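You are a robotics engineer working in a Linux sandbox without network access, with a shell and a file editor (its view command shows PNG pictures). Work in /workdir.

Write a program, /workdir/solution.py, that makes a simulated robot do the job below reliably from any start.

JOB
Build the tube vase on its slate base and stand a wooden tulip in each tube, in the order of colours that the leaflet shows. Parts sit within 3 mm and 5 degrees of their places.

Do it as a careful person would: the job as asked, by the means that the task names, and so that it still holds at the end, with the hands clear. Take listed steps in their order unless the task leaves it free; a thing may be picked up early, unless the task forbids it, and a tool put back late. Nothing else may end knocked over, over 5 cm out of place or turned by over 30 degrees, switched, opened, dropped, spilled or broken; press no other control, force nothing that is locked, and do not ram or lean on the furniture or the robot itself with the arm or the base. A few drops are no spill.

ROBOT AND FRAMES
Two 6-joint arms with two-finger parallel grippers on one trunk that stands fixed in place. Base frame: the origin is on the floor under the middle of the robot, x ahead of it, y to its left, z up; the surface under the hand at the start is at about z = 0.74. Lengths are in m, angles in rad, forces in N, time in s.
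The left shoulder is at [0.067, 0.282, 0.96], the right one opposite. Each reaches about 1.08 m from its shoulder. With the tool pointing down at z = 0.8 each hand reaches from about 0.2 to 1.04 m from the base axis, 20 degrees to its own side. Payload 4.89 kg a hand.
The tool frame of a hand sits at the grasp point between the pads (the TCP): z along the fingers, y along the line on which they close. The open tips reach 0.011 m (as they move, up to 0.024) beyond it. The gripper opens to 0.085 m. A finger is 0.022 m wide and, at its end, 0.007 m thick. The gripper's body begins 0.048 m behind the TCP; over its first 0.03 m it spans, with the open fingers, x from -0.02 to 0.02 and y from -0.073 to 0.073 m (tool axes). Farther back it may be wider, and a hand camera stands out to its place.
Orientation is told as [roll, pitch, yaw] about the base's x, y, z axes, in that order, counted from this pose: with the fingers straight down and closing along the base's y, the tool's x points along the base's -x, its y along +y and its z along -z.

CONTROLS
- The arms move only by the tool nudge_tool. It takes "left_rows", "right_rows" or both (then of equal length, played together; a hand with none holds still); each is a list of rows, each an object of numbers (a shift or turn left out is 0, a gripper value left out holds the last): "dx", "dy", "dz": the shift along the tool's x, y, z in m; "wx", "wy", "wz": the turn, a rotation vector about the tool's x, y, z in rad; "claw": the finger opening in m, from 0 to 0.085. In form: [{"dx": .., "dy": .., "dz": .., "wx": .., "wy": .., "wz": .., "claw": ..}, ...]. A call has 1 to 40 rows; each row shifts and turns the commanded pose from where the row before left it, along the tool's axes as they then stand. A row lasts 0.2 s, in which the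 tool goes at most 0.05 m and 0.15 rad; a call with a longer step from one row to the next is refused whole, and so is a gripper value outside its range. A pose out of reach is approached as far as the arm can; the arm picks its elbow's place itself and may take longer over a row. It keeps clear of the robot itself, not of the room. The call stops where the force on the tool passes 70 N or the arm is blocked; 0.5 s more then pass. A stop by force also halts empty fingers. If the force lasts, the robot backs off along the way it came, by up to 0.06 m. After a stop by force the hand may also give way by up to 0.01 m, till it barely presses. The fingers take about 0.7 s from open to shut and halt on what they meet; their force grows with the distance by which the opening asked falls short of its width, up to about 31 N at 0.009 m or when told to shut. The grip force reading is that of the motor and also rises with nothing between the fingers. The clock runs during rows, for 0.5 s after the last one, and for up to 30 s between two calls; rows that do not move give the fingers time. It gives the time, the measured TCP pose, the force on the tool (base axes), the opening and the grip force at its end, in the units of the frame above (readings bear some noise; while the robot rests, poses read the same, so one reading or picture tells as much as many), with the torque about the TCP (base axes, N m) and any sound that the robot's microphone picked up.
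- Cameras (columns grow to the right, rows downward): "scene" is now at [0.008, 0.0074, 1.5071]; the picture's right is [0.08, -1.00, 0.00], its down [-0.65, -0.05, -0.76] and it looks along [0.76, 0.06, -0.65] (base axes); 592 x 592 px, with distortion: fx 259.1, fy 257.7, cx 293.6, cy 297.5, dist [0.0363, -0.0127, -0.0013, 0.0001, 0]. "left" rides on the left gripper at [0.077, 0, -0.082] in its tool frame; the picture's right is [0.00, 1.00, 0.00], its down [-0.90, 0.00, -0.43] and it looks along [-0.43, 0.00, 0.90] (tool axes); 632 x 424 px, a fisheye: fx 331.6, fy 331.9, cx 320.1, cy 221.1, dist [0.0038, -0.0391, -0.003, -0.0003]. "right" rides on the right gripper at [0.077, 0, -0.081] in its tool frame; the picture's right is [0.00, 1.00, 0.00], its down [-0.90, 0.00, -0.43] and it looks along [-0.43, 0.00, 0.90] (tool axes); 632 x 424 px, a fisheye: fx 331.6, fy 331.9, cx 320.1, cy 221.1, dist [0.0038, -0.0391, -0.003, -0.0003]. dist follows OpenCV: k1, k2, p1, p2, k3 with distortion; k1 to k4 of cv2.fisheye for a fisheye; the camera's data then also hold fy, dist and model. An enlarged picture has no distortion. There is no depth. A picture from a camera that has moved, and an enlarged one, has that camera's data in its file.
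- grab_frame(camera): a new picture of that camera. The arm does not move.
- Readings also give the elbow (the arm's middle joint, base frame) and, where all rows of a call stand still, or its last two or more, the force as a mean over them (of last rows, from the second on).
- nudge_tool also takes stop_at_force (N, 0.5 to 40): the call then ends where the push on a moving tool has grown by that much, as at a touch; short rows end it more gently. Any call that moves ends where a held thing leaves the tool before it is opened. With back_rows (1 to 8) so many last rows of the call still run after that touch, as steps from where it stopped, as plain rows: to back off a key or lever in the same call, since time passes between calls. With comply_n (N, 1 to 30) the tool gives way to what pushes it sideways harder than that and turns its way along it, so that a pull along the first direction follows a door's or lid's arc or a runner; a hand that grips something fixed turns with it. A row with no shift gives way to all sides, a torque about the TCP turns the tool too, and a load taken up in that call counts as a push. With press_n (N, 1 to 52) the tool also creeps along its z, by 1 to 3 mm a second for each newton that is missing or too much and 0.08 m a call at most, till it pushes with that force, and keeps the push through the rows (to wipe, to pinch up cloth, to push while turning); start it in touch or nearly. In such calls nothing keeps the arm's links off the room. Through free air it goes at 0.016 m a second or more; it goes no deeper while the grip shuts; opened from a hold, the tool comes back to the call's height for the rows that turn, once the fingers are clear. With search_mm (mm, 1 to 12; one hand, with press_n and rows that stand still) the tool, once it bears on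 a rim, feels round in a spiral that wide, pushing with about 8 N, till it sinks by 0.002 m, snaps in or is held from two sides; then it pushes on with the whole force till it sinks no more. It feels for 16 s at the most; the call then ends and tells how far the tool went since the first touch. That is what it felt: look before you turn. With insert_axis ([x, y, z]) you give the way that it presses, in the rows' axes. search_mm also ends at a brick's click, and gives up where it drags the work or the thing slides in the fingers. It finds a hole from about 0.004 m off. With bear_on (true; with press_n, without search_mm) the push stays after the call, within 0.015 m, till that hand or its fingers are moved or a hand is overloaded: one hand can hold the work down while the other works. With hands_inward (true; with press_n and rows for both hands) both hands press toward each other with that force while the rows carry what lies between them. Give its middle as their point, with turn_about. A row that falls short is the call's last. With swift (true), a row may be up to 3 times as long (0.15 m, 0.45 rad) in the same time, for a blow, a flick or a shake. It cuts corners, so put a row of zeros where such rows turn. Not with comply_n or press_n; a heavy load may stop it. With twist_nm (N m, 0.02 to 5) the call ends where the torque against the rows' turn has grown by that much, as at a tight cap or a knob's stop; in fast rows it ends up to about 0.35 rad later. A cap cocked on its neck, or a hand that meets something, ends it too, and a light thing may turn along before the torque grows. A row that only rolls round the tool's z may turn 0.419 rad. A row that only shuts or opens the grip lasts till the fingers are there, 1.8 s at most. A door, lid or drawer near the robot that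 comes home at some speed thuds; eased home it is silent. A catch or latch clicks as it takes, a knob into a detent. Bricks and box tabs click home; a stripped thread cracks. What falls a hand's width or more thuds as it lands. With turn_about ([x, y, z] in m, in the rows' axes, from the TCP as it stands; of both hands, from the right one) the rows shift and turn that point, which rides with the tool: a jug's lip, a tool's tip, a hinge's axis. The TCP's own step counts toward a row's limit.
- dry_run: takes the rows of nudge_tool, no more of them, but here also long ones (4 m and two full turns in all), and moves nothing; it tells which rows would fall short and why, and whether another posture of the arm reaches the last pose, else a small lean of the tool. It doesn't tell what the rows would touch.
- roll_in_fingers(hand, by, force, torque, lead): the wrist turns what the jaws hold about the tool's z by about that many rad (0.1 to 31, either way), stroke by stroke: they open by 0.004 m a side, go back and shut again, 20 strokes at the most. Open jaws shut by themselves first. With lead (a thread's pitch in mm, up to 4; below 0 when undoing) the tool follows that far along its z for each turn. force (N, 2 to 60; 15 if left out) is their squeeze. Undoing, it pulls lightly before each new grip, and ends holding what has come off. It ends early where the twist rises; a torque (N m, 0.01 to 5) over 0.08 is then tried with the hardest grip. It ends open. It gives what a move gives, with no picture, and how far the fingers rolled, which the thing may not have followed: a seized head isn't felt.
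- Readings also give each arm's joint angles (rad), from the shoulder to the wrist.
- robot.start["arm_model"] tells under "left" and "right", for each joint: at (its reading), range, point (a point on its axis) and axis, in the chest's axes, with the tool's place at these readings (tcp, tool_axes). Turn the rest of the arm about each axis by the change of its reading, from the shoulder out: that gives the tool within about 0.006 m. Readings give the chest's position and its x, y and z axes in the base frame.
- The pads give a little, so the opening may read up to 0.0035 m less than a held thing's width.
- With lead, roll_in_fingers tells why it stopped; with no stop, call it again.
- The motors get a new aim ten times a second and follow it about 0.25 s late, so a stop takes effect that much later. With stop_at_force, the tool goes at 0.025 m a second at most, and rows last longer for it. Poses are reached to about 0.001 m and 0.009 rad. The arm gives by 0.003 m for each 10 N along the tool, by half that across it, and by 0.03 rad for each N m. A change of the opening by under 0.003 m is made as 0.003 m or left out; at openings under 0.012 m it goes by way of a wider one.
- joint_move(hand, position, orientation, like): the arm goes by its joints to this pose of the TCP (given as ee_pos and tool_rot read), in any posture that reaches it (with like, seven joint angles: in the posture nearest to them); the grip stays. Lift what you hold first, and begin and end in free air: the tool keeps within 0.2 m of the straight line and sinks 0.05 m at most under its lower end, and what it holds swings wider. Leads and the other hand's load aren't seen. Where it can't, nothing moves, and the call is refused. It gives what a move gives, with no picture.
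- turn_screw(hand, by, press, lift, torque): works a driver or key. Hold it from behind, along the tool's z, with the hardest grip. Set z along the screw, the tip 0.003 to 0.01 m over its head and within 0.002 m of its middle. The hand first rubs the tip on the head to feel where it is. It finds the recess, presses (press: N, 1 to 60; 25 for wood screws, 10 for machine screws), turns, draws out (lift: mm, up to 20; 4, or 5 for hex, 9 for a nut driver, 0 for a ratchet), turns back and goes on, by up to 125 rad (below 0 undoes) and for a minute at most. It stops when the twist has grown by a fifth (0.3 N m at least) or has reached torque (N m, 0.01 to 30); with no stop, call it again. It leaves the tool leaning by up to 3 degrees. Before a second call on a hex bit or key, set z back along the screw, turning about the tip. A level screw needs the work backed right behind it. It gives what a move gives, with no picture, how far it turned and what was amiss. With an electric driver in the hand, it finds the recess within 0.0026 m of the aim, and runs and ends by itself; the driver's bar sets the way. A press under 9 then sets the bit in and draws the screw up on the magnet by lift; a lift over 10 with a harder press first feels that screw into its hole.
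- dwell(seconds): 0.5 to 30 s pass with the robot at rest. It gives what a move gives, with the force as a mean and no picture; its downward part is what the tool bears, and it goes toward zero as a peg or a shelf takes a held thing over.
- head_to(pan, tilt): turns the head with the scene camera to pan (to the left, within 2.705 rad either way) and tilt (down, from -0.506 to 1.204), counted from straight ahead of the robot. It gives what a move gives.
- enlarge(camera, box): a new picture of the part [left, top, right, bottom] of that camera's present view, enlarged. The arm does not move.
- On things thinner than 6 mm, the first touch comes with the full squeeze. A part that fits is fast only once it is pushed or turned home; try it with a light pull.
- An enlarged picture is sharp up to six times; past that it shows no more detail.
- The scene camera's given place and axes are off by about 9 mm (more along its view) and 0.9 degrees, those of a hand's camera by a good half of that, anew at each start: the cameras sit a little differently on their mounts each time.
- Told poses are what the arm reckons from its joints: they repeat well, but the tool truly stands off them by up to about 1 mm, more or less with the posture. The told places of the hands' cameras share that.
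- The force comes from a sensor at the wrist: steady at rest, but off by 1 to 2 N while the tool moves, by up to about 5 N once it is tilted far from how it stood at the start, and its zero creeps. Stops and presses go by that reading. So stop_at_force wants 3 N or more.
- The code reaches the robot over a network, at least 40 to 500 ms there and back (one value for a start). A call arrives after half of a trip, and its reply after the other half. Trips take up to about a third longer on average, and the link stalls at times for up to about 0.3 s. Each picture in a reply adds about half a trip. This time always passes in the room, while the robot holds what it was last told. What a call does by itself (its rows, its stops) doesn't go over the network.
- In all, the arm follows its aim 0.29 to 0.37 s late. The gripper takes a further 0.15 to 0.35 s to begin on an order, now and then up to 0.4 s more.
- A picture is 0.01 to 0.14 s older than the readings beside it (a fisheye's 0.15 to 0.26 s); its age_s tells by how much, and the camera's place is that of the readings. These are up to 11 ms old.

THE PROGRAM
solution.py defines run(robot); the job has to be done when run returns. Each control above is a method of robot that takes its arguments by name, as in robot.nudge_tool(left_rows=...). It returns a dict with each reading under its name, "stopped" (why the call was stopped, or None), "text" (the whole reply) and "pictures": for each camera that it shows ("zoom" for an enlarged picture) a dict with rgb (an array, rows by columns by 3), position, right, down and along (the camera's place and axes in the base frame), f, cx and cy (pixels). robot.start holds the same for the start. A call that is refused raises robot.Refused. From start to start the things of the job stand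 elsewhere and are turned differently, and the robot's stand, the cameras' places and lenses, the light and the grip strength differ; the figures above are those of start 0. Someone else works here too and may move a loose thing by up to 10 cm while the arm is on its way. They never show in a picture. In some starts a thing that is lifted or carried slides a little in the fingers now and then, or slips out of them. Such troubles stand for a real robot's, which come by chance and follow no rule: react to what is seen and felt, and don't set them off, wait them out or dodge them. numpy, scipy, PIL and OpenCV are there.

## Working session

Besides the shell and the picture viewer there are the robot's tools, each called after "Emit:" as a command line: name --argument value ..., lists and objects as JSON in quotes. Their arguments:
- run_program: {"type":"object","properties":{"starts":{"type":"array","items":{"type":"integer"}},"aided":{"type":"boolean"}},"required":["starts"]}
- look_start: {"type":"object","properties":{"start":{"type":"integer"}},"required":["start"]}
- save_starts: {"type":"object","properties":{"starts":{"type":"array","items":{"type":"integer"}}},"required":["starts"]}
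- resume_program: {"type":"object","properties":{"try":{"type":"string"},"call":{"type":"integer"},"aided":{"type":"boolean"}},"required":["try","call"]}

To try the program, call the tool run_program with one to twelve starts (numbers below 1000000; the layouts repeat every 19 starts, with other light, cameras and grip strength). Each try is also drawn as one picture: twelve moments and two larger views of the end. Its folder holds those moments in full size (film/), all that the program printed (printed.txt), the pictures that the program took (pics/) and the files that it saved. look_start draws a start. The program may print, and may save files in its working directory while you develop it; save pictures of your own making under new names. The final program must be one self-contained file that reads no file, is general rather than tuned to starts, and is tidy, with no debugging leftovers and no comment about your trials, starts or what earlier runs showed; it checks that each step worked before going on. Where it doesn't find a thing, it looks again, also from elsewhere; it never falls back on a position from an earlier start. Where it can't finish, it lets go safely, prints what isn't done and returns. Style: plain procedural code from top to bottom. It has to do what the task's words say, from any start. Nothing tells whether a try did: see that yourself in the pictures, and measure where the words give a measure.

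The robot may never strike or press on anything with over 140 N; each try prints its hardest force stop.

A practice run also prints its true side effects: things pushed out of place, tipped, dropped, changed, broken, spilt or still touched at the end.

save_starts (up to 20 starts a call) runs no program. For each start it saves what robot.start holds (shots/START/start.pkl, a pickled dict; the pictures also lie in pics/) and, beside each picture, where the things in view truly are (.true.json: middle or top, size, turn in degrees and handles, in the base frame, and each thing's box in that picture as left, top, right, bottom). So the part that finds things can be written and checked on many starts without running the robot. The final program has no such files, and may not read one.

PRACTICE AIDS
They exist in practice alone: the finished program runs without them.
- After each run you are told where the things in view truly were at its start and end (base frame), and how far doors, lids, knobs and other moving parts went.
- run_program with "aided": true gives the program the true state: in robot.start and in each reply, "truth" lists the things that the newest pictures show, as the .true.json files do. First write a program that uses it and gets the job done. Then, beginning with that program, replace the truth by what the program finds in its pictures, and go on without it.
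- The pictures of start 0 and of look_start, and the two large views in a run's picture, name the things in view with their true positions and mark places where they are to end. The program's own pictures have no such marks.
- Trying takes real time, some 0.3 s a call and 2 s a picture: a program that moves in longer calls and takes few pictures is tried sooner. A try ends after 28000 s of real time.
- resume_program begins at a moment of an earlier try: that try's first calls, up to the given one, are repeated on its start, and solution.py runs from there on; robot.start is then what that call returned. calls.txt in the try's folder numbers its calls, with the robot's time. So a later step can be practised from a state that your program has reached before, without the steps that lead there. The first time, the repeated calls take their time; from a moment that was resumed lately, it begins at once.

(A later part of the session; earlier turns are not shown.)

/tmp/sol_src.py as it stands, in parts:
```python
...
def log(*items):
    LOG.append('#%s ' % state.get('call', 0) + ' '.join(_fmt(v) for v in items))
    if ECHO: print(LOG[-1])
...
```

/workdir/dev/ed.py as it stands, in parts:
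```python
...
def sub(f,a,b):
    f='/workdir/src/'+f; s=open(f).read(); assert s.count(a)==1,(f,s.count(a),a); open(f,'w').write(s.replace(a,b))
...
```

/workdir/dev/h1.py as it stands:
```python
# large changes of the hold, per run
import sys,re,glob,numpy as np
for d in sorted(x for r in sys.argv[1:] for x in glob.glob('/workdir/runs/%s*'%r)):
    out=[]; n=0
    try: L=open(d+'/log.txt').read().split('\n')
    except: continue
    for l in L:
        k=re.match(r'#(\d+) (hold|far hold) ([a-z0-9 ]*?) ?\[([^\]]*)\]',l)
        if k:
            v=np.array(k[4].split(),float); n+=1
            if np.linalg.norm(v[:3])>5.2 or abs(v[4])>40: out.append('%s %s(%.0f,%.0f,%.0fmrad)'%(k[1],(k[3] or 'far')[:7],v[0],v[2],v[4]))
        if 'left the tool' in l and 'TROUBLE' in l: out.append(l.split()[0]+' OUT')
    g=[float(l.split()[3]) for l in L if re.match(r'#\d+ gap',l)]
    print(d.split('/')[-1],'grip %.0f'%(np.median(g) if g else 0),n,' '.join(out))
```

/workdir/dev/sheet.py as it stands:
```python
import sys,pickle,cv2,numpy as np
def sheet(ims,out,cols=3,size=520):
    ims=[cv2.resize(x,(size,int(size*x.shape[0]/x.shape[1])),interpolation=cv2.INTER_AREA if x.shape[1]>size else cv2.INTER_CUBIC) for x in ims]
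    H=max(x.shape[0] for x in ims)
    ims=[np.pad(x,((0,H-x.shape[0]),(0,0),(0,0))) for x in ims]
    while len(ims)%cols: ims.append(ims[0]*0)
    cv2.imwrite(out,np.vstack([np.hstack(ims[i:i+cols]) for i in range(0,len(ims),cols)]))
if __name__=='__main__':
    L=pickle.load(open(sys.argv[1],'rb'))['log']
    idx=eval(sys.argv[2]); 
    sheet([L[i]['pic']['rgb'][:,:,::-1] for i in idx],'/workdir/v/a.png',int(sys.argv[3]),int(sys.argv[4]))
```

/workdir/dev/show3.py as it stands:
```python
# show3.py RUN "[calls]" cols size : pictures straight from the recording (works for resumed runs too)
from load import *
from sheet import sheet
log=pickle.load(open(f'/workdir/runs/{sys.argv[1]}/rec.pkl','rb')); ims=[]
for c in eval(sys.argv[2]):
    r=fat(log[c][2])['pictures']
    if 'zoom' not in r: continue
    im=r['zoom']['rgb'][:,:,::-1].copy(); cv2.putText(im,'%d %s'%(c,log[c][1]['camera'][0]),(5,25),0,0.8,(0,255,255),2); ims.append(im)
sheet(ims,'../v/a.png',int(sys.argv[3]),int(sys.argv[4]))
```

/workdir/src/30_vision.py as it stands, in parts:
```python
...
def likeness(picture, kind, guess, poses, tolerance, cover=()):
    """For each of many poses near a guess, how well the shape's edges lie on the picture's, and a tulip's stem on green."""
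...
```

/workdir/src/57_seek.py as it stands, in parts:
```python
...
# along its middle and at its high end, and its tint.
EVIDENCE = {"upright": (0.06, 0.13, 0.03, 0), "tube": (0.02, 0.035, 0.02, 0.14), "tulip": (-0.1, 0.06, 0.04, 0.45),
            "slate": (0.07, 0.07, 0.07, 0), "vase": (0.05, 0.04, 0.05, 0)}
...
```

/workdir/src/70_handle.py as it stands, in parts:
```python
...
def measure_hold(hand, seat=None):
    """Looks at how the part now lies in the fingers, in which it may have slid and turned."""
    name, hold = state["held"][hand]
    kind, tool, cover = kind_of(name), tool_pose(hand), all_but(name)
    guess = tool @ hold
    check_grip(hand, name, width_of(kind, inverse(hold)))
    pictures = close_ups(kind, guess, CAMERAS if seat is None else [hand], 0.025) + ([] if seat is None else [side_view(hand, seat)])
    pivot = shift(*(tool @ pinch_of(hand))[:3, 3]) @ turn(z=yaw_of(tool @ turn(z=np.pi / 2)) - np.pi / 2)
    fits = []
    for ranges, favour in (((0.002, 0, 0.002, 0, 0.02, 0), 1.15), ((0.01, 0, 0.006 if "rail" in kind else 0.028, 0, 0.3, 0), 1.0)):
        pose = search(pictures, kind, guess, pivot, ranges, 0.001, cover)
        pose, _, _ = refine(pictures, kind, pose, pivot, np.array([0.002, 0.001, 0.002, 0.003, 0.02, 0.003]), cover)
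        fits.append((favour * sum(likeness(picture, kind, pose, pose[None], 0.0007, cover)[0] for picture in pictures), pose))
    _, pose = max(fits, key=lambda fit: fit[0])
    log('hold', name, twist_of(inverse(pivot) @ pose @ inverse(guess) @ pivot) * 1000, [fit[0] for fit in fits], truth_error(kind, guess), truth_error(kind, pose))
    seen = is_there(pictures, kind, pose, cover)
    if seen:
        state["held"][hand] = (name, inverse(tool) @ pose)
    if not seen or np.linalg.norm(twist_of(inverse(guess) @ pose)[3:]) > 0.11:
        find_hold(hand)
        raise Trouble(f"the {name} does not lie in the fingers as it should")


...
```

```bash
cd /workdir; python dev/h1.py 023; grep -E " (hold tulip 4|far hold|put down|put|gap 0.00|TROUBLE|plan|spot tulip 4|examined|rescue)" runs/023_start114/log.txt | awk '{n=substr($1,2)+0} n>400' | grep -v "^#[0-9]* plan" | cut -c1-210 | head -70
```

```text
023_start107 grip 29 62 559 tulip 4(8,-9,284mrad) 562 far(7,6,288mrad)
023_start108 grip 36 62 
023_start109 grip 21 62 350 tube 2(5,-3,7mrad) 354 tube 2(-5,4,-9mrad)
023_start110 grip 35 61 
023_start111 grip 44 60 
023_start112 grip 38 61 
023_start113 grip 29 61 
023_start114 grip 22 114 252 tube 1(-0,-25,-18mrad) 256 tube 1(2,25,24mrad) 496 tulip 3(4,0,67mrad) 622 tulip 4(5,3,42mrad) 806 tulip 4(-2,-1,315mrad) 809 far(7,20,69mrad) #892 OUT 956 tulip 4(1,5,9mrad) 966 far(8,-3,-117mrad) 1106 tulip 4(3,1,72mrad) 1168 tulip 4(3,8,162mrad)
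023_start115 grip 26 60 
023_start116 grip 24 60 82 second (-1,-5,-14mrad) #271 OUT 513 tulip 3(2,5,4mrad) 593 tulip 2(2,5,17mrad)
023_start117 grip 44 61 
023_start118 grip 33 59 
#446 gap 0.0076 21.6 [-0.3 -1.2 0.4]
#488 gap 0.0076 22.2 [-0.3 -0.9 0.4]
#530 gap 0.0083 21.9 [-1.4 -2.9 1.8]
#572 gap 0.0079 22.7 [-0.8 -1.4 0.7]
#603 spot tulip 4 [-3.28 0.4219 0.0037 -0 -0.0004 9.373] E(-1.4 1.6 -2.9 tilt 90)
#608 spot tulip 4 [-0.7586 -0.3343 0.0036 -0 -0 -0.5591] E(-2.2 1.3 -2.9 tilt 90)
#614 gap 0.0076 21.5 [-0.6 -1.2 1]
#618 hold tulip 4 [1.956 0.7488 3.725 -0.0348 2.512 1.081] [1.119 0.9728] E(-2.1 0.1 -3.0 tilt 90) E(-0.1 0.9 0.7 tilt 90)
#622 hold tulip 4 [5.1 0.4015 2.642 -0.5106 41.66 0.0161] [0.3523 0.53] E(-2.4 2.7 1.7 tilt 3) E(1.5 -0.1 4.5 tilt 3)
#626 hold tulip 4 [0.1783 -0.1406 0.3053 -0.6557 2.741 -0.0017] [0.5797 0.5041] E(1.7 0.2 3.8 tilt 0) E(1.7 0.0 4.1 tilt 0)
#633 hold tulip 4 [0.0664 -0.0929 1.724 -0.4514 28.7 -0.002] [0.3621 0.3461] E(0.0 0.9 4.9 tilt 2) E(-0.1 0.9 6.6 tilt 2)
#636 far hold [0.193 0.1133 -4.705 -6.17 34.42 0.1323] [-1 -0.03 0.04 0.02 0.16 0.06 0.04 0.02 -0] E(0.1 0.9 0.1 tilt 2)
#636 TROUBLE the tulip 4 does not lie in the fingers as it should
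#640 put down tulip 4 False [0.7038 0.3193 0.7671] [0.9997 0.0229 -0.0012] ([-0.0038 0.18 0] 0.02061) 0.045
#642 put [0.0581 -0.8331 2.737] [-1.3 -1 1.4]
#663 spot tulip 4 [-4.425 -0.1998 -0.0259 0 -0.0051 0.7679] E(1.4 2.0 -2.9 tilt 90)
#665 spot tulip 4 [-1.838 -0.3639 0.0034 -0 -0.0013 -2.709] E(-0.4 1.5 -2.9 tilt 90)
#668 spot tulip 4 [-0.5511 -0.3663 0.0056 -0 0.0002 1.978] E(-1.0 1.2 -2.9 tilt 90)
#674 gap 0.0083 22.3 [-2.1 -1.2 2.4]
#678 hold tulip 4 [2.897 -0.4846 3.749 -0.0145 -1.298 1.992] [1.074 0.9208] E(-2.0 0.6 -2.6 tilt 90) E(0.9 0.1 1.1 tilt 90)
#682 hold tulip 4 [1.799 0.9886 -0.5056 -0.4075 29.08 -0.0022] [1.06 0.9243] E(-1.9 0.3 0.3 tilt 2) E(-0.1 0.5 -0.1 tilt 2)
#686 hold tulip 4 [0.4721 0.1325 1.999 -0.6944 20.54 0.0171] [0.5393 0.469] E(-0.3 0.9 0.4 tilt 1) E(0.1 0.9 2.4 tilt 1)
#690 hold tulip 4 [0.4059 0.0104 -2.722 -0.978 -19.8 -0.0144] [0.4908 0.4268] E(-0.0 0.8 2.3 tilt 1) E(0.5 0.6 -0.5 tilt 1)
#697 hold tulip 4 [-0.2674 0.1093 3.316 -0.3117 9.858 0.0007] [0.3505 0.3026] E(-0.1 0.1 -0.5 tilt 0) E(-0.4 0.4 2.8 tilt 0)
#700 far hold [0.1364 0.8251 0.6435 -7.681 14.66 -0.1338] [-1 0.02 0.1 0.17 0.06 0.03 0.02 0.02 -0.04] E(0.2 0.8 0.1 tilt 0)
#700 TROUBLE the tulip 4 does not lie in the fingers as it should
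#704 put down tulip 4 False [0.697 0.3182 0.7671] [0.9997 0.0229 -0.0012] ([-0.0093 0.4954 0] 0.01885) 0.045
#706 put [1.367 -0.0789 1.542] [-1.1 -1.4 2.4]
#727 spot tulip 4 [3.356 1.07 -0.0139 -0.0002 0.0005 4.27] E(1.4 2.4 -2.9 tilt 90)
#729 spot tulip 4 [-1.915 0.1104 0.0024 0 -0.0001 0.376] E(-0.5 2.5 -2.9 tilt 90)
#734 spot tulip 4 [0.9754 -0.191 0.0033 0 -0.0003 4.715] E(0.4 2.5 -2.9 tilt 90)
#740 gap 0.0076 22.2 [-1.4 -1.1 0.5]
#744 hold tulip 4 [-1.497 -0.5445 4.169 -0.0046 -0.0054 2.229] [1.337 1.177] E(1.3 1.2 -3.3 tilt 90) E(-0.1 0.6 0.9 tilt 90)
#748 hold tulip 4 [1.386 0.2361 3.566 -0.0077 -6.724 -0.0049] [0.6141 0.5386] E(-0.6 1.3 -1.8 tilt 0) E(0.7 0.5 1.8 tilt 0)
#752 hold tulip 4 [-1.019 0.2384 1.581 -0.1324 13.32 -0.0027] [0.563 0.4896] E(0.9 0.6 2.2 tilt 1) E(0.2 1.5 3.8 tilt 1)
#759 hold tulip 4 [0.3068 -0.214 -1.29 -0.4891 -2.926 0.0024] [0.3478 0.3025] E(-0.5 1.4 3.1 tilt 1) E(-0.4 1.0 1.8 tilt 1)
#762 far hold [0.7953 0.2652 -3.872 -8.543 -2.09 0.0295] [-1 -0.02 0.02 0.08 0.16 -0.03 0.04 0.07 0.05] E(0.2 1.0 -0.7 tilt 1)
#762 TROUBLE the tulip 4 does not lie in the fingers as it should
#766 put down tulip 4 False [0.6994 0.3195 0.7671] [0.9995 0.0323 -0.0012] ([0.2541 0.0788 0] 0.0775) 0.045
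#768 put [-0.1598 0.1089 -2.276] [-0.8 -1.8 0.3]
#789 spot tulip 4 [-5.298 0.3097 -0.0025 -0.0002 0.0019 -7.058] E(1.1 2.4 -1.9 tilt 90)
#791 spot tulip 4 [-2.273 -0.1159 0.0072 -0 -0.0012 -1.398] E(-1.1 2.2 -1.9 tilt 90)
#796 spot tulip 4 [-0.9241 -0.2745 0.0041 -0 -0.0002 0.5351] E(-2.1 1.9 -1.9 tilt 90)
#802 gap 0.0076 21.7 [-0.8 -1.9 0.6]
#806 hold tulip 4 [-2.001 0.7738 -1.353 0.063 315.4 0.1149] [0.2202 0.658] E(-15.3 -0.1 7.2 tilt 109) E(-17.3 0.6 8.7 tilt 109)
#809 far hold [6.775 0.5954 19.59 -8.094 69.35 0.6072] [-1 0.03 0.08 0.08 0.05 0.12 0.19 0.17 0.02 0.03 0.04 0.05] E(-0.8 1.5 -3.0 tilt 109)
#809 TROUBLE the tulip 4 does not lie in the fingers as it should
#812 put down tulip 4 False [0.6909 0.3189 0.7671] [0.9997 0.0243 -0.0012] ([0.0021 -0.0883 0] 0.02361) 0.045
#814 put [-0.6784 0.6219 5.482] [-0.9 -1 0.6]
#835 spot tulip 4 [5.754 1.76 0.0035 0 0.0037 0.3443] E(-13.3 1.8 -2.9 tilt 90)
#846 examined tulip [0.7071 0.3187 0.7721] [0.9994 0.0338 -0.0064] 0.2725 E(-2.9 -0.3 2.1 tilt 90)
#850 spot tulip 4 [4.963 1.578 0.0021 0 -0.0008 -6.505] E(2.0 1.3 2.1 tilt 90)
#855 spot tulip 4 [0.914 -0.3936 0.0035 -0 -0.0002 -0.5691] E(2.9 0.9 2.1 tilt 90)
#861 gap 0.0079 21.8 [-1.8 -1.8 2.4]
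#865 hold tulip 4 [0.7725 -0.0406 0.7615 -0.0287 -20.2 2.558] [1.208 1.068] E(1.1 -0.7 2.0 tilt 90) E(1.9 -0.8 2.5 tilt 90)
#869 hold tulip 4 [4.065 0.5466 -1.516 -0.3059 12.47 0.0186] [0.668 0.5932] E(-2.6 2.1 0.7 tilt 1) E(1.2 0.9 -0.8 tilt 1)
#873 hold tulip 4 [-1.047 0.0739 2.965 -1.006 11.3 0.0103] [0.5067 0.4406] E(0.9 0.2 -0.6 tilt 0) E(-0.1 0.7 2.3 tilt 0)
#877 hold tulip 4 [-0.3012 -0.0626 -1.621 -1.251 1.39 0.0085] [0.515 0.4478] E(-0.3 0.6 2.3 tilt 0) E(-0.6 0.7 0.7 tilt 0)
#884 hold tulip 4 [0.6988 -0.0055 1.945 -0.0785 -1.864 0.0007] [0.4095 0.3561] E(-1.3 1.3 0.1 tilt 0) E(-0.6 1.0 2.1 tilt 0)
#887 far hold [0.7407 0.2315 0.8893 -2.854 -8.158 0.09] [-1 -0 0.05 0.17 0.04 0.01 0.01 0.04 -0.01] E(-0.4 1.2 2.0 tilt 0)
#887 TROUBLE the tulip 4 does not lie in the fingers as it should
#891 put down tulip 4 False [0.7129 0.3199 0.7721] [0.9996 0.0268 -0.0064] ([0.2295 0.5312 0] 0.08454) 0.045
#892 TROUBLE the left hand was stopped: stopped in row 37 (left hand): the held thing left the tool; the commanded pose is now the measured one
#925 examined tulip [0.5584 0.3185 0.7666] [0.9704 -0.1846 0.1559] 0.2755 E(0.4 1.5 1.6 tilt 81)
#929 spot tulip 4 [-0.3007 -0.871 -0.0017 -0 0.0004 21.77] E(0.0 1.2 1.6 tilt 81)
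#934 spot tulip 4 [-0.1468 0.3937 0.0058 0 -0.0004 -18.2] E(-0.1 1.2 1.6 tilt 81)
#940 gap 0.0079 21.6 [-1 -1.6 1]
#944 hold tulip 4 [0.3994 0.5561 -0.5719 0.3284 2.316 -2.082] [1.017 0.8843] E(-0.4 0.3 1.8 tilt 81) E(0.1 0.8 1.3 tilt 81)
#948 hold tulip 4 [2.69 0.7614 -0.7507 1.343 -4.689 0.0194] [1.067 0.9278] E(-1.6 1.3 0.2 tilt 0) E(1.2 0.9 -0.5 tilt 0)
#952 hold tulip 4 [-1.023 -0.4663 0.5453 -0.6643 -5.926 -0.0248] [0.5784 0.4921] E(0.7 0.3 -1.2 tilt 0) E(-0.3 0.2 -0.7 tilt 0)
```

```bash
cd /workdir && grep -E "there|lowered|watch|side|TROUBLE" runs/023_start114/log.txt | awk '{n=substr($1,2)+0} (n>=622 && n<=636) || (n>=686 && n<=700) || (n>=752 && n<=762) || (n>=950 && n<=966)|| n>1240 && n<1310' | cut -c1-150; cd dev; python show3.py 023_start114 "[632,633,696,697,698,758,759,760,690]" 3 520
```

```text
#622   side [0.7641 0.409 -1.183] 0.4809
#622    there tulip 0.1373 [0.13 0.2 0.4 0.6] [52 104 67 120]
#624    there vase 0.2387 [0.38 0.31 0.29 0] [353 576 338 0]
#626   side [0.6663 0.5988 -0.7727] 0.5063
#626    there tulip 0.1275 [0.16 0.19 0.35 0.58] [52 104 67 120]
#631 lowered [-0.3909 -0.4144] [1.512 -0.5184 6.599] [-2.3 4.4 0.8] False
#633   side [0.1454 0.1406 0.3025] 0.7098
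#633    there tulip -0.06311 [0.1 0.16 0.17 0.39] [16 76 67 89]
#636    there tulip -0.01558 [0.11 0.16 0.25 0.43] [45 116 127 116]
#636 TROUBLE the tulip 4 does not lie in the fingers as it should
#686   side [1.265 1.363 -1.011] 0.4941
#686    there tulip 0.1183 [0.16 0.18 0.39 0.64] [76 96 66 119]
#688    there vase 0.2196 [0.38 0.31 0.27 0] [360 576 338 0]
#690   side [0.8895 0.8909 -1.11] 0.4845
#690    there tulip 0.1229 [0.18 0.18 0.3 0.57] [76 98 66 120]
#695 lowered [1.027 0.4955] [1.575 -0.4362 2.885] [-1 2.1 -0.1] False
#697   side [0.2917 0.2564 -0.1443] 0.6917
#697    there tulip -0.1791 [0.1 0.19 0.29 0.27] [16 69 66 84]
#700    there tulip -0.0562 [0.08 0.15 0.28 0.39] [18 122 132 115]
#700 TROUBLE the tulip 4 does not lie in the fingers as it should
#752   side [0.7832 0.5497 -1.059] 0.491
#752    there tulip 0.1312 [0.16 0.19 0.32 0.58] [52 102 66 118]
#757 lowered [0.173 0.1391] [0.7545 -0.3252 6.396] [-1.9 3.9 0.6] False
#759   side [0.0702 -0.5144 0.2561] 0.716
#759    there tulip -0.1412 [0.07 0.18 0.25 0.31] [12 73 66 85]
#762    there tulip -0.06359 [0.09 0.17 0.25 0.39] [20 110 132 113]
#762 TROUBLE the tulip 4 does not lie in the fingers as it should
#952   side [1.112 1.039 -1.179] 0.4565
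#952    there tulip 0.1174 [0.21 0.18 0.3 0.7] [56 105 66 120]
#954    there vase 0.2227 [0.38 0.31 0.27 0] [353 576 338 0]
#956   side [0.9437 0.8401 -1.184] 0.4627
#956    there tulip 0.1468 [0.12 0.21 0.35 0.63] [65 103 66 121]
#961 lowered [0.5848 0.081] [1.073 -0.5115 3.984] [-1 3.4 1] False
#963   side [0.3046 0.1861 -0.0981] 0.7167
#963    there tulip -0.1211 [0.1 0.17 0.24 0.33] [12 78 66 84]
#966    there tulip -0.03687 [0.01 0.04 0.2 0.41] [16 109 127 111]
#966 TROUBLE the tulip 4 does not lie in the fingers as it should
#1248    there vase 0.2211 [0.28 0.26 0.28 0] [1049 1946 1226 0]
#1251    there tulip 0.1142 [0 0.17 0.21 0.7] [0 90 198 66]
#1254    there tulip 0.1585 [0 0.22 0.23 0.94] [0 90 181 66]
#1257    there tulip 0.09643 [0 0.2 0.14 0.92] [0 90 144 66]
#1260    there tulip 0.1195 [0 0.18 0.23 0.93] [0 60 132 44]
#1263    there tulip 0.03519 [0.16 0.1 0.19 0.98] [114 222 198 201]
#1265    there tulip 0.05057 [0.25 0.17 0.39 0.5] [38 58 33 50]
#1270    there tulip 0.1438 [0.22 0.2 0.23 0.6] [38 74 8 67]
#1280    there tulip 0.1293 [0.17 0.19 0.31 0.82] [114 147 92 165]
#1284    there tulip 0.1746 [0.22 0.23 0.29 0.9] [114 134 66 154]
#1285 watch 1.193 [0.7764 -0.1134 1.141] ([0.7833 -0.6216 0] 0.9)
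#1288   side [-0.1456 0.4495 0.1902] 0.6958
#1288    there tulip 0.1511 [0.18 0.21 0.32 0.8] [76 111 34 127]
#1290    there vase 0.1628 [0.39 0.27 0.21 0] [4 323 307 0]
#1292   side [0.196 0.2211 -0.1887] 0.751
#1292    there tulip 0.1343 [0.23 0.19 0.33 0.83] [76 117 55 127]
#1297 lowered [-0.4121 -0.4716] [0.8082 0.9714 1.9] [-1.6 1.9 0.6] False
#1299   side [0.0342 0.3256 -0.0554] 0.8524
#1299    there tulip 0.1054 [0.1 0.19 0.4 0.56] [8 73 53 75]
#1304    there tulip 0.07157 [0 0.13 0.23 0.9] [0 80 169 54]
```

View /workdir/v/a.png

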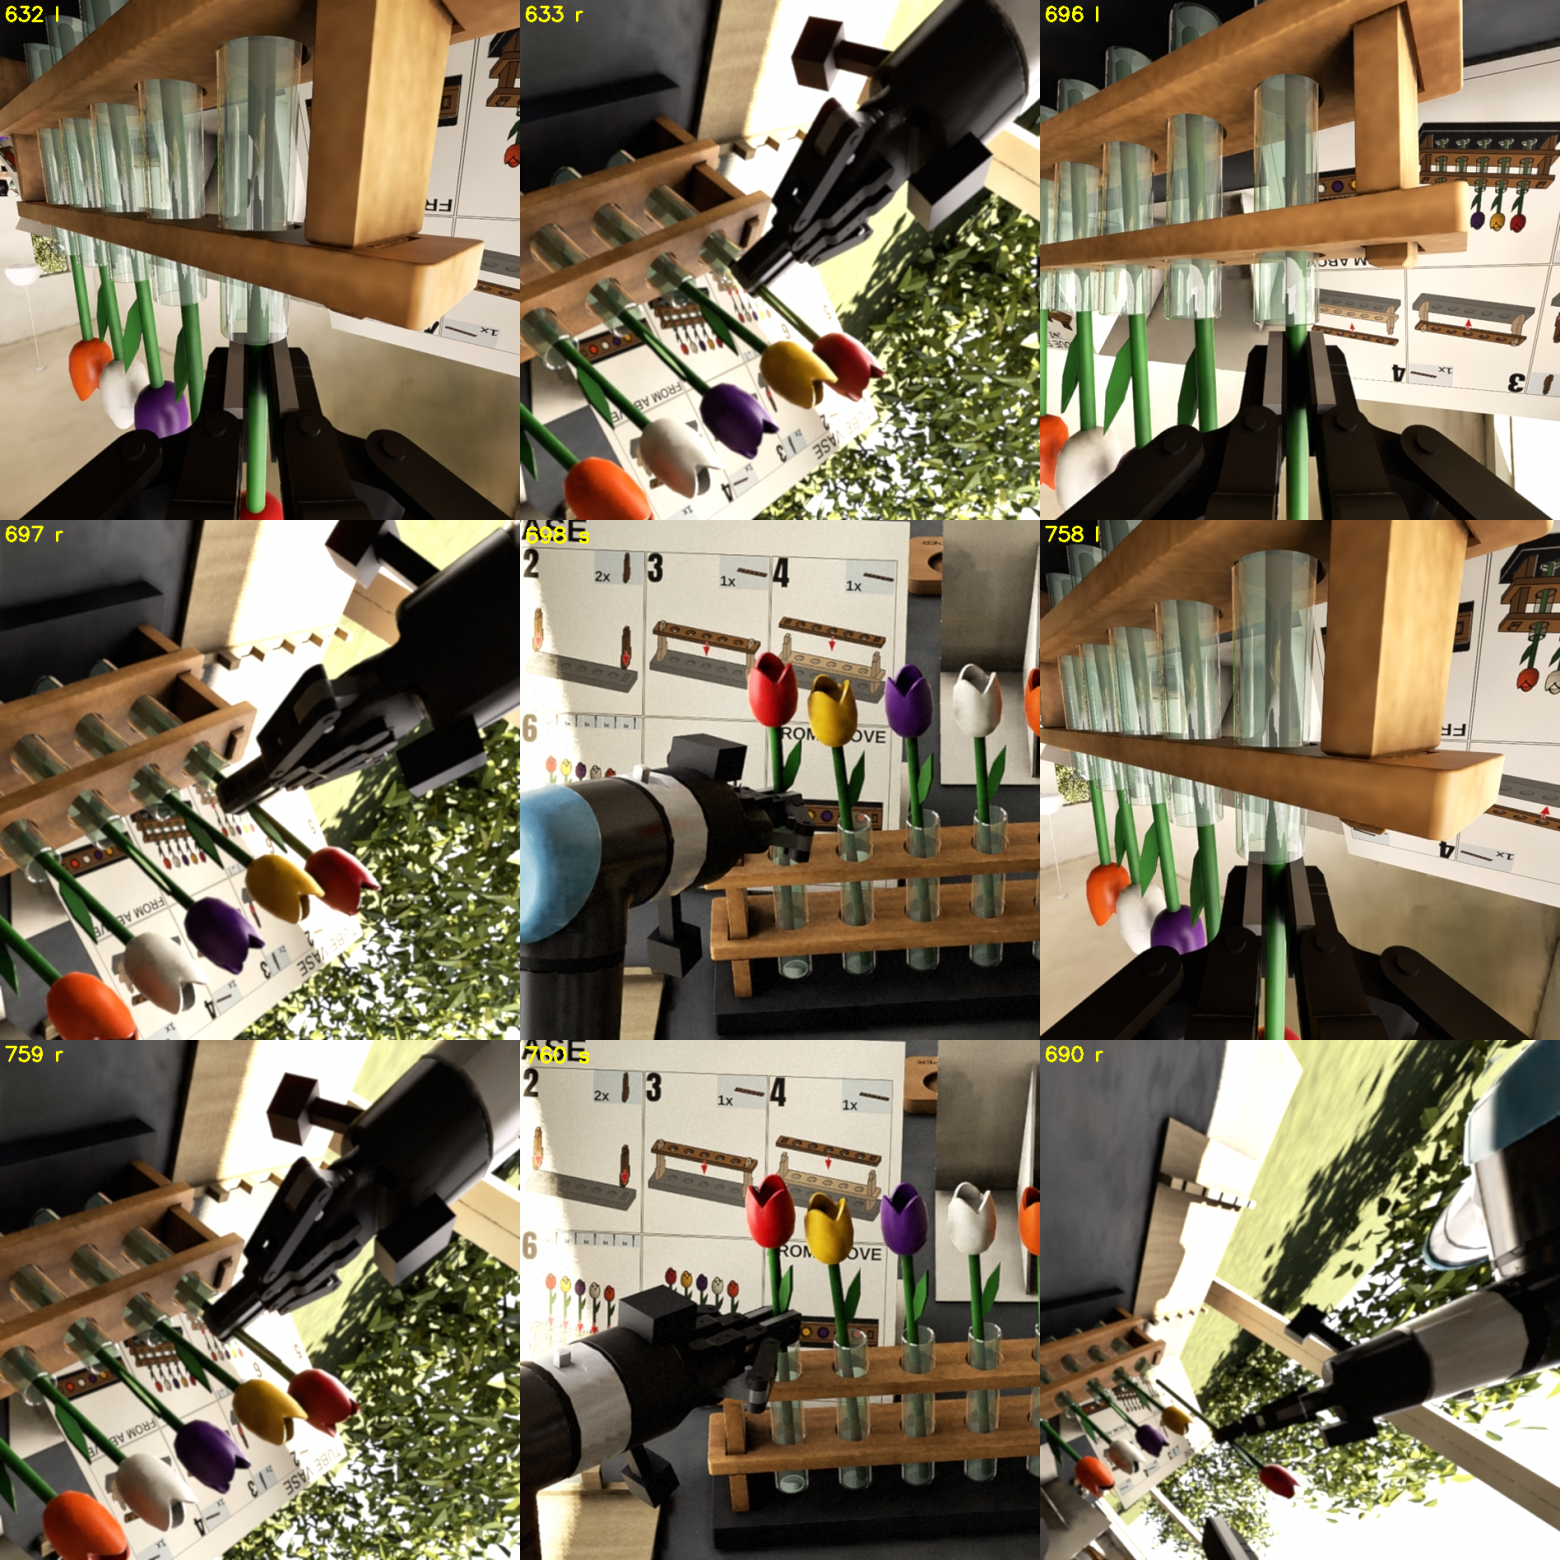

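```bash
cd /workdir && grep -E "hold|there|lowered|misfit|searched|seated" runs/023_start114/log.txt | awk '{n=substr($1,2)+0} (n>=238 && n<=263)' | cut -c1-175; echo; grep -E "hold|there|lowered|misfit|searched|seated" runs/023_start109/log.txt | awk '{n=substr($1,2)+0} (n>=346 && n<=358)' | cut -c1-175; echo; grep -E "hold|TROUBLE" runs/023_start107/log.txt | awk '{n=substr($1,2)+0} (n>=550 && n<=563)' | cut -c1-175; python - <<'E'
import re,glob,numpy as np,collections
C=collections.Counter()
for d in sorted(x for r in ('018','019','020','021','022','023') for x in glob.glob('/workdir/runs/%s*'%r)):
    prev=''
    for l in open(d+'/log.txt'):
        k=re.match(r'#(\d+) +there ([a-z ]+?) (-?[\d.e-]+) \[([^\]]*)\] \[([^\]]*)\]',l)
        if k and k[2]=='tulip':
            v=np.array(k[4].split(),float); n=np.array(k[5].split(),float)
            ok=all(a>b for a,b,c in zip(v,(-.1,.06,.04),n) if c>=15)
            if ok and 0.03<v[3]<0.3: print(d[14:],k[1],prev.split()[1],v,n.astype(int),re.findall(r'E\([^)]*\)',prev)[-1:])
        prev=l
E
```

```text
#239 hold tube 1 [0.0393 -0.4432 -0.8447 0.0228 -31.51 0.0004] [0.2881 0.2657] E(-1.0 -0.5 2.0 tilt 2) E(0.3 1.1 1.2 tilt 2)
#239    there tube 0.07224 [0.16 0.11 0.09 0.77] [172 88 84 40]
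#242    there vase 0.1304 [0 0.25 0.18 0] [0 392 594 0]
#244 hold tube 1 [-0.0105 -0.3915 -1.247 0.4129 -6.159 0.007] [0.3583 0.3116] E(0.6 1.2 1.4 tilt 1) E(1.1 1.4 0.2 tilt 1)
#244    there tube 0.0844 [0.18 0.12 0.1 0.73] [172 88 84 40]
#250 lowered [-0.4719 -0.4227] [0.8029 0.8885 8.247] [0.7 -2.6 5.1] False
#252 hold tube 1 [-0.2495 0.6036 -24.86 -0.0498 -18.09 0.0014] [0.3531 0.4471] E(0.3 0.8 -0.0 tilt 0) E(0.1 1.9 -24.9 tilt 0)
#252    there tube 0.2054 [0 0.24 0.23 0.41] [0 30 121 39]
#252 misfit 2.976 -23.94 0.02608
#256 hold tube 1 [1.877 0.0085 25.16 0.5484 24.2 -0.0017] [0.0898 0.2858] E(1.0 0.9 -24.5 tilt 1) E(0.8 0.7 0.7 tilt 1)
#256    there tube 0.09048 [0.16 0.14 0.11 0.78] [172 88 86 40]
#259    there vase 0.1893 [0.3 0.3 0.24 0] [12 592 618 0]
#261 hold tube 1 [-0.3781 -0.0433 -0.2893 -0.5488 -6.187 -0.0043] [0.348 0.3026] E(0.2 0.6 0.5 tilt 0) E(0.2 0.6 0.2 tilt 0)
#261    there tube 0.09839 [0.16 0.13 0.13 0.87] [172 88 80 40]

#350 hold tube 2 [5.345 0.8149 -3.281 1.355 6.534 0.0518] [0.2363 0.2983] E(0.3 -0.6 0.3 tilt 0) E(5.0 -2.2 -3.0 tilt 0)
#350    there tube 0.02763 [0.16 0.21 0.05 0.56] [172 88 73 60]
#354 hold tube 2 [-4.954 0.0892 3.528 -2.359 -8.712 -0.004] [0.2477 0.3181] E(2.8 4.5 -3.5 tilt 0) E(-0.3 1.5 0.1 tilt 0)
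#354    there tube 0.07482 [0.19 0.16 0.09 0.7] [172 88 93 40]
#357    there vase 0.1766 [0.27 0.26 0.23 0] [287 938 579 0]

#559 hold tulip 4 [8.413 -0.2146 -9.152 0.1114 284.5 0.8506] [0.4468 0.5843] E(-6.4 0.3 3.0 tilt 105) E(2.1 -0.0 -3.5 tilt 105)
#562 far hold [7.106 -0.4495 5.734 3.835 288.5 -0.9475] [-1 0.05 0.11 0.09 0.28 0.31 0.15 0.04 0.03 0.06] E(-0.6 1.0 -1.4 tilt 105)
#562 TROUBLE the tulip 4 does not lie in the fingers as it should
019_start0 2168 examined [0.1  0.15 0.1  0.04] [152 296 182 268] ['E(250.7 45.5 -11.1 tilt 90)']
019_start0 2445 examined [0.05 0.15 0.15 0.04] [152 296 182 268] ['E(254.4 50.6 -13.2 tilt 90)']
019_start0 2760 examined [0.08 0.14 0.12 0.04] [152 296 182 268] ['E(251.3 46.9 -11.5 tilt 90)']
019_start0 2920 examined [0.09 0.15 0.11 0.04] [152 296 182 268] ['E(250.7 45.6 -11.3 tilt 90)']
019_start39 921 examined [0.14 0.17 0.11 0.04] [152 241 180 229] ['E(294.0 -329.5 -135.8 tilt 4)']
023_start114 697 hold [0.1  0.19 0.29 0.27] [16 69 66 84] ['E(-0.4 0.4 2.8 tilt 0)']
```

```bash
cd /workdir/dev && cat > /tmp/e.py <<'E'
from ed import *
sub('57_seek.py','"tulip": (-0.1, 0.06, 0.04, 0.45)','"tulip": (-0.1, 0.06, 0.04, 0.16)')
sub('70_handle.py','''        fits.append((favour * sum(likeness(picture, kind, pose, pose[None], 0.0007, cover)[0] for picture in pictures), pose))
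''','''        possible = seat is None or pose[2, 3] > seat[2, 3] - 0.008
        fits.append((possible * favour * sum(likeness(picture, kind, pose, pose[None], 0.0007, cover)[0] for picture in pictures), pose))
''')
E
PYTHONPATH=. python /tmp/e.py; cd .. && sh dev/build.sh && python -c "import solution"; cat > dev/m1.py <<'E'
# thin margins of the accepted is_there checks, and large errors of accepted measurements
import re,glob,sys,numpy as np
for d in sorted(x for r in sys.argv[1:] for x in glob.glob('/workdir/runs/%s*'%r)):
    prev=''; out=[]
    for l in open(d+'/log.txt'):
        k=re.match(r'#(\d+) +there ([a-z ]+?) (-?[\d.e-]+) \[([^\]]*)\] \[([^\]]*)\]',l)
        if k and -0.04<float(k[3])<0.02: out.append('%s %s %s %.3f [%s]'%(k[1],prev.split()[1],k[2],float(k[3]),k[4]))
        if 'astray' in l or 'out of reach' in l or 'searched' in l: out.append(l.strip()[:90])
        prev=l
    if out: print(d[14:],' | '.join(out)[:700])
E
python dev/m1.py 023
```

```text
023_start107 382 spot tube -0.007 [0.11 0.03 0.17 0.73] | 559 hold tulip -0.018 [0.12 0.04 0.11 0.86] | #570 astray 0.003853 0.004472
023_start108 #143 searched [-0.5 0.7 -10.2] [4.6 -2.5 8.8] | #148 astray 0.006285 0.01826 | #248 astray 0.003752 0.01241 | 521 spot tulip 0.014 [0.13 0.18 0.05 1]
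023_start109 #95 searched [0 0.2 -11.3] [0.5 0.9 0.4]
023_start110 #79 astray 0.003118 0.00551 | #372 astray 0.003099 0.003789 | #412 astray 0.005203 0.006652 | #539 astray 0.003128 0.005532
023_start111 #258 astray 0.003218 0.003922 | 394 hold tube 0.003 [0.18 0.15 0.02 0.85] | #502 astray 0.004124 0.008192
023_start112 #145 astray 0.003352 0.006403 | #383 astray 0.004078 0.01165 | #424 astray 0.003276 0.00661 | #529 astray 0.003408 0.005993
023_start113 #135 searched [0.1 0.2 -10.5] [0.2 0 0] | #183 astray 0.003174 0.007332 | #507 astray 0.004447 0.00326
023_start114 #434 astray 0.006686 0.01603 | 636 far tulip -0.016 [0.11 0.16 0.25 0.43] | #817 astray 0.003424 0.01072 | 835 spot tulip -0.007 [0.04 0.14 0.03 0.65] | 887 far tulip -0.033 [0.06 0.16 0.28 0.42] | 966 far tulip -0.037 [0.01 0.04 0.2 0.41] | 993 spot tulip -0.033 [0.1 0.06 0.01 0.47] | 1072 spot tulip -0.002 [0.21 0.08 0.04 0.84] | 1124 far tulip -0.009 [0.01 0.13 0.28 0.44]
023_start115 #129 searched [-1.2 0.4 -10.8] [3.5 -2 8.3] | #134 astray 0.004482 0.01876 | #238 astray 0.00319 0.006735 | #274 astray 0.003093 0.006252 | #334 astray 0.003357 0.01213 | #578 astray 0.003398 0.00428
023_start116 #139 astray 0.004126 0.005099 | #575 astray 0.003253 0.008301
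023_start117 #83 astray 0.003534 0.009044 | #134 searched [0.5 0.4 -11] [0.1 0.1 1] | 493 hold tulip 0.019 [0.09 0.08 0.17 0.67] | #500 astray 0.004337 0.01116 | 554 hold tulip 0.002 [0.22 0.18 0.04 0.99]
023_start118 #218 astray 0.003193 0.005009 | #297 astray 0.003037 0.002828 | #418 astray 0.004038 0.01182 | #501 astray 0.003271 0.008942 | #519 astray 0.003105 0.01158
```

```bash
cd /workdir; ls; ls dev; wc -l dev/src/* 2>/dev/null || wc -l src/*
```

```text
__pycache__
dev
mont.py
pics
runs
shots
solution.py
src
src_v1
src_v2
start0
v
base0.py
build.sh
cal1.py
d1.py
d2.py
d3.py
d4.py
e1.py
e2.py
ed.py
ef.py
f1.py
f10.py
f2.py
f3.py
f4.py
f5.py
f6.py
f7.py
f8.py
f9.py
fin.py
g1.py
g2.py
g3.py
g4.py
g5.py
g6.py
g7.py
g8.py
h1.py
h2.py
lg.sh
load.py
log.py
m1.py
m2.py
m3.py
m4.py
m5.py
meas1.py
mk1.py
mk2.py
p.npy
p1.py
p2.py
p3.py
p4.py
r1.py
r2.py
rec.py
resume.sh
sheet.py
show.py
show2.py
show3.py
strip.py
t1.py
t10.py
t11.py
t12.py
t2.py
t3.py
t4.py
t5.py
t6.py
t7.py
t8.py
t9.py
toppled.pkl
truthstate.py
v1.py
v2.py
why.py
x1.py
x2.py
x3.py
x4.py
x5.py
    80 src/10_head.py
   105 src/20_shapes.py
   294 src/30_vision.py
   287 src/40_motion.py
   142 src/50_survey.py
   129 src/55_finders.py
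   171 src/57_seek.py
   197 src/58_stock.py
   197 src/60_plan.py
   281 src/70_handle.py
   142 src/80_run.py
  2025 total
```

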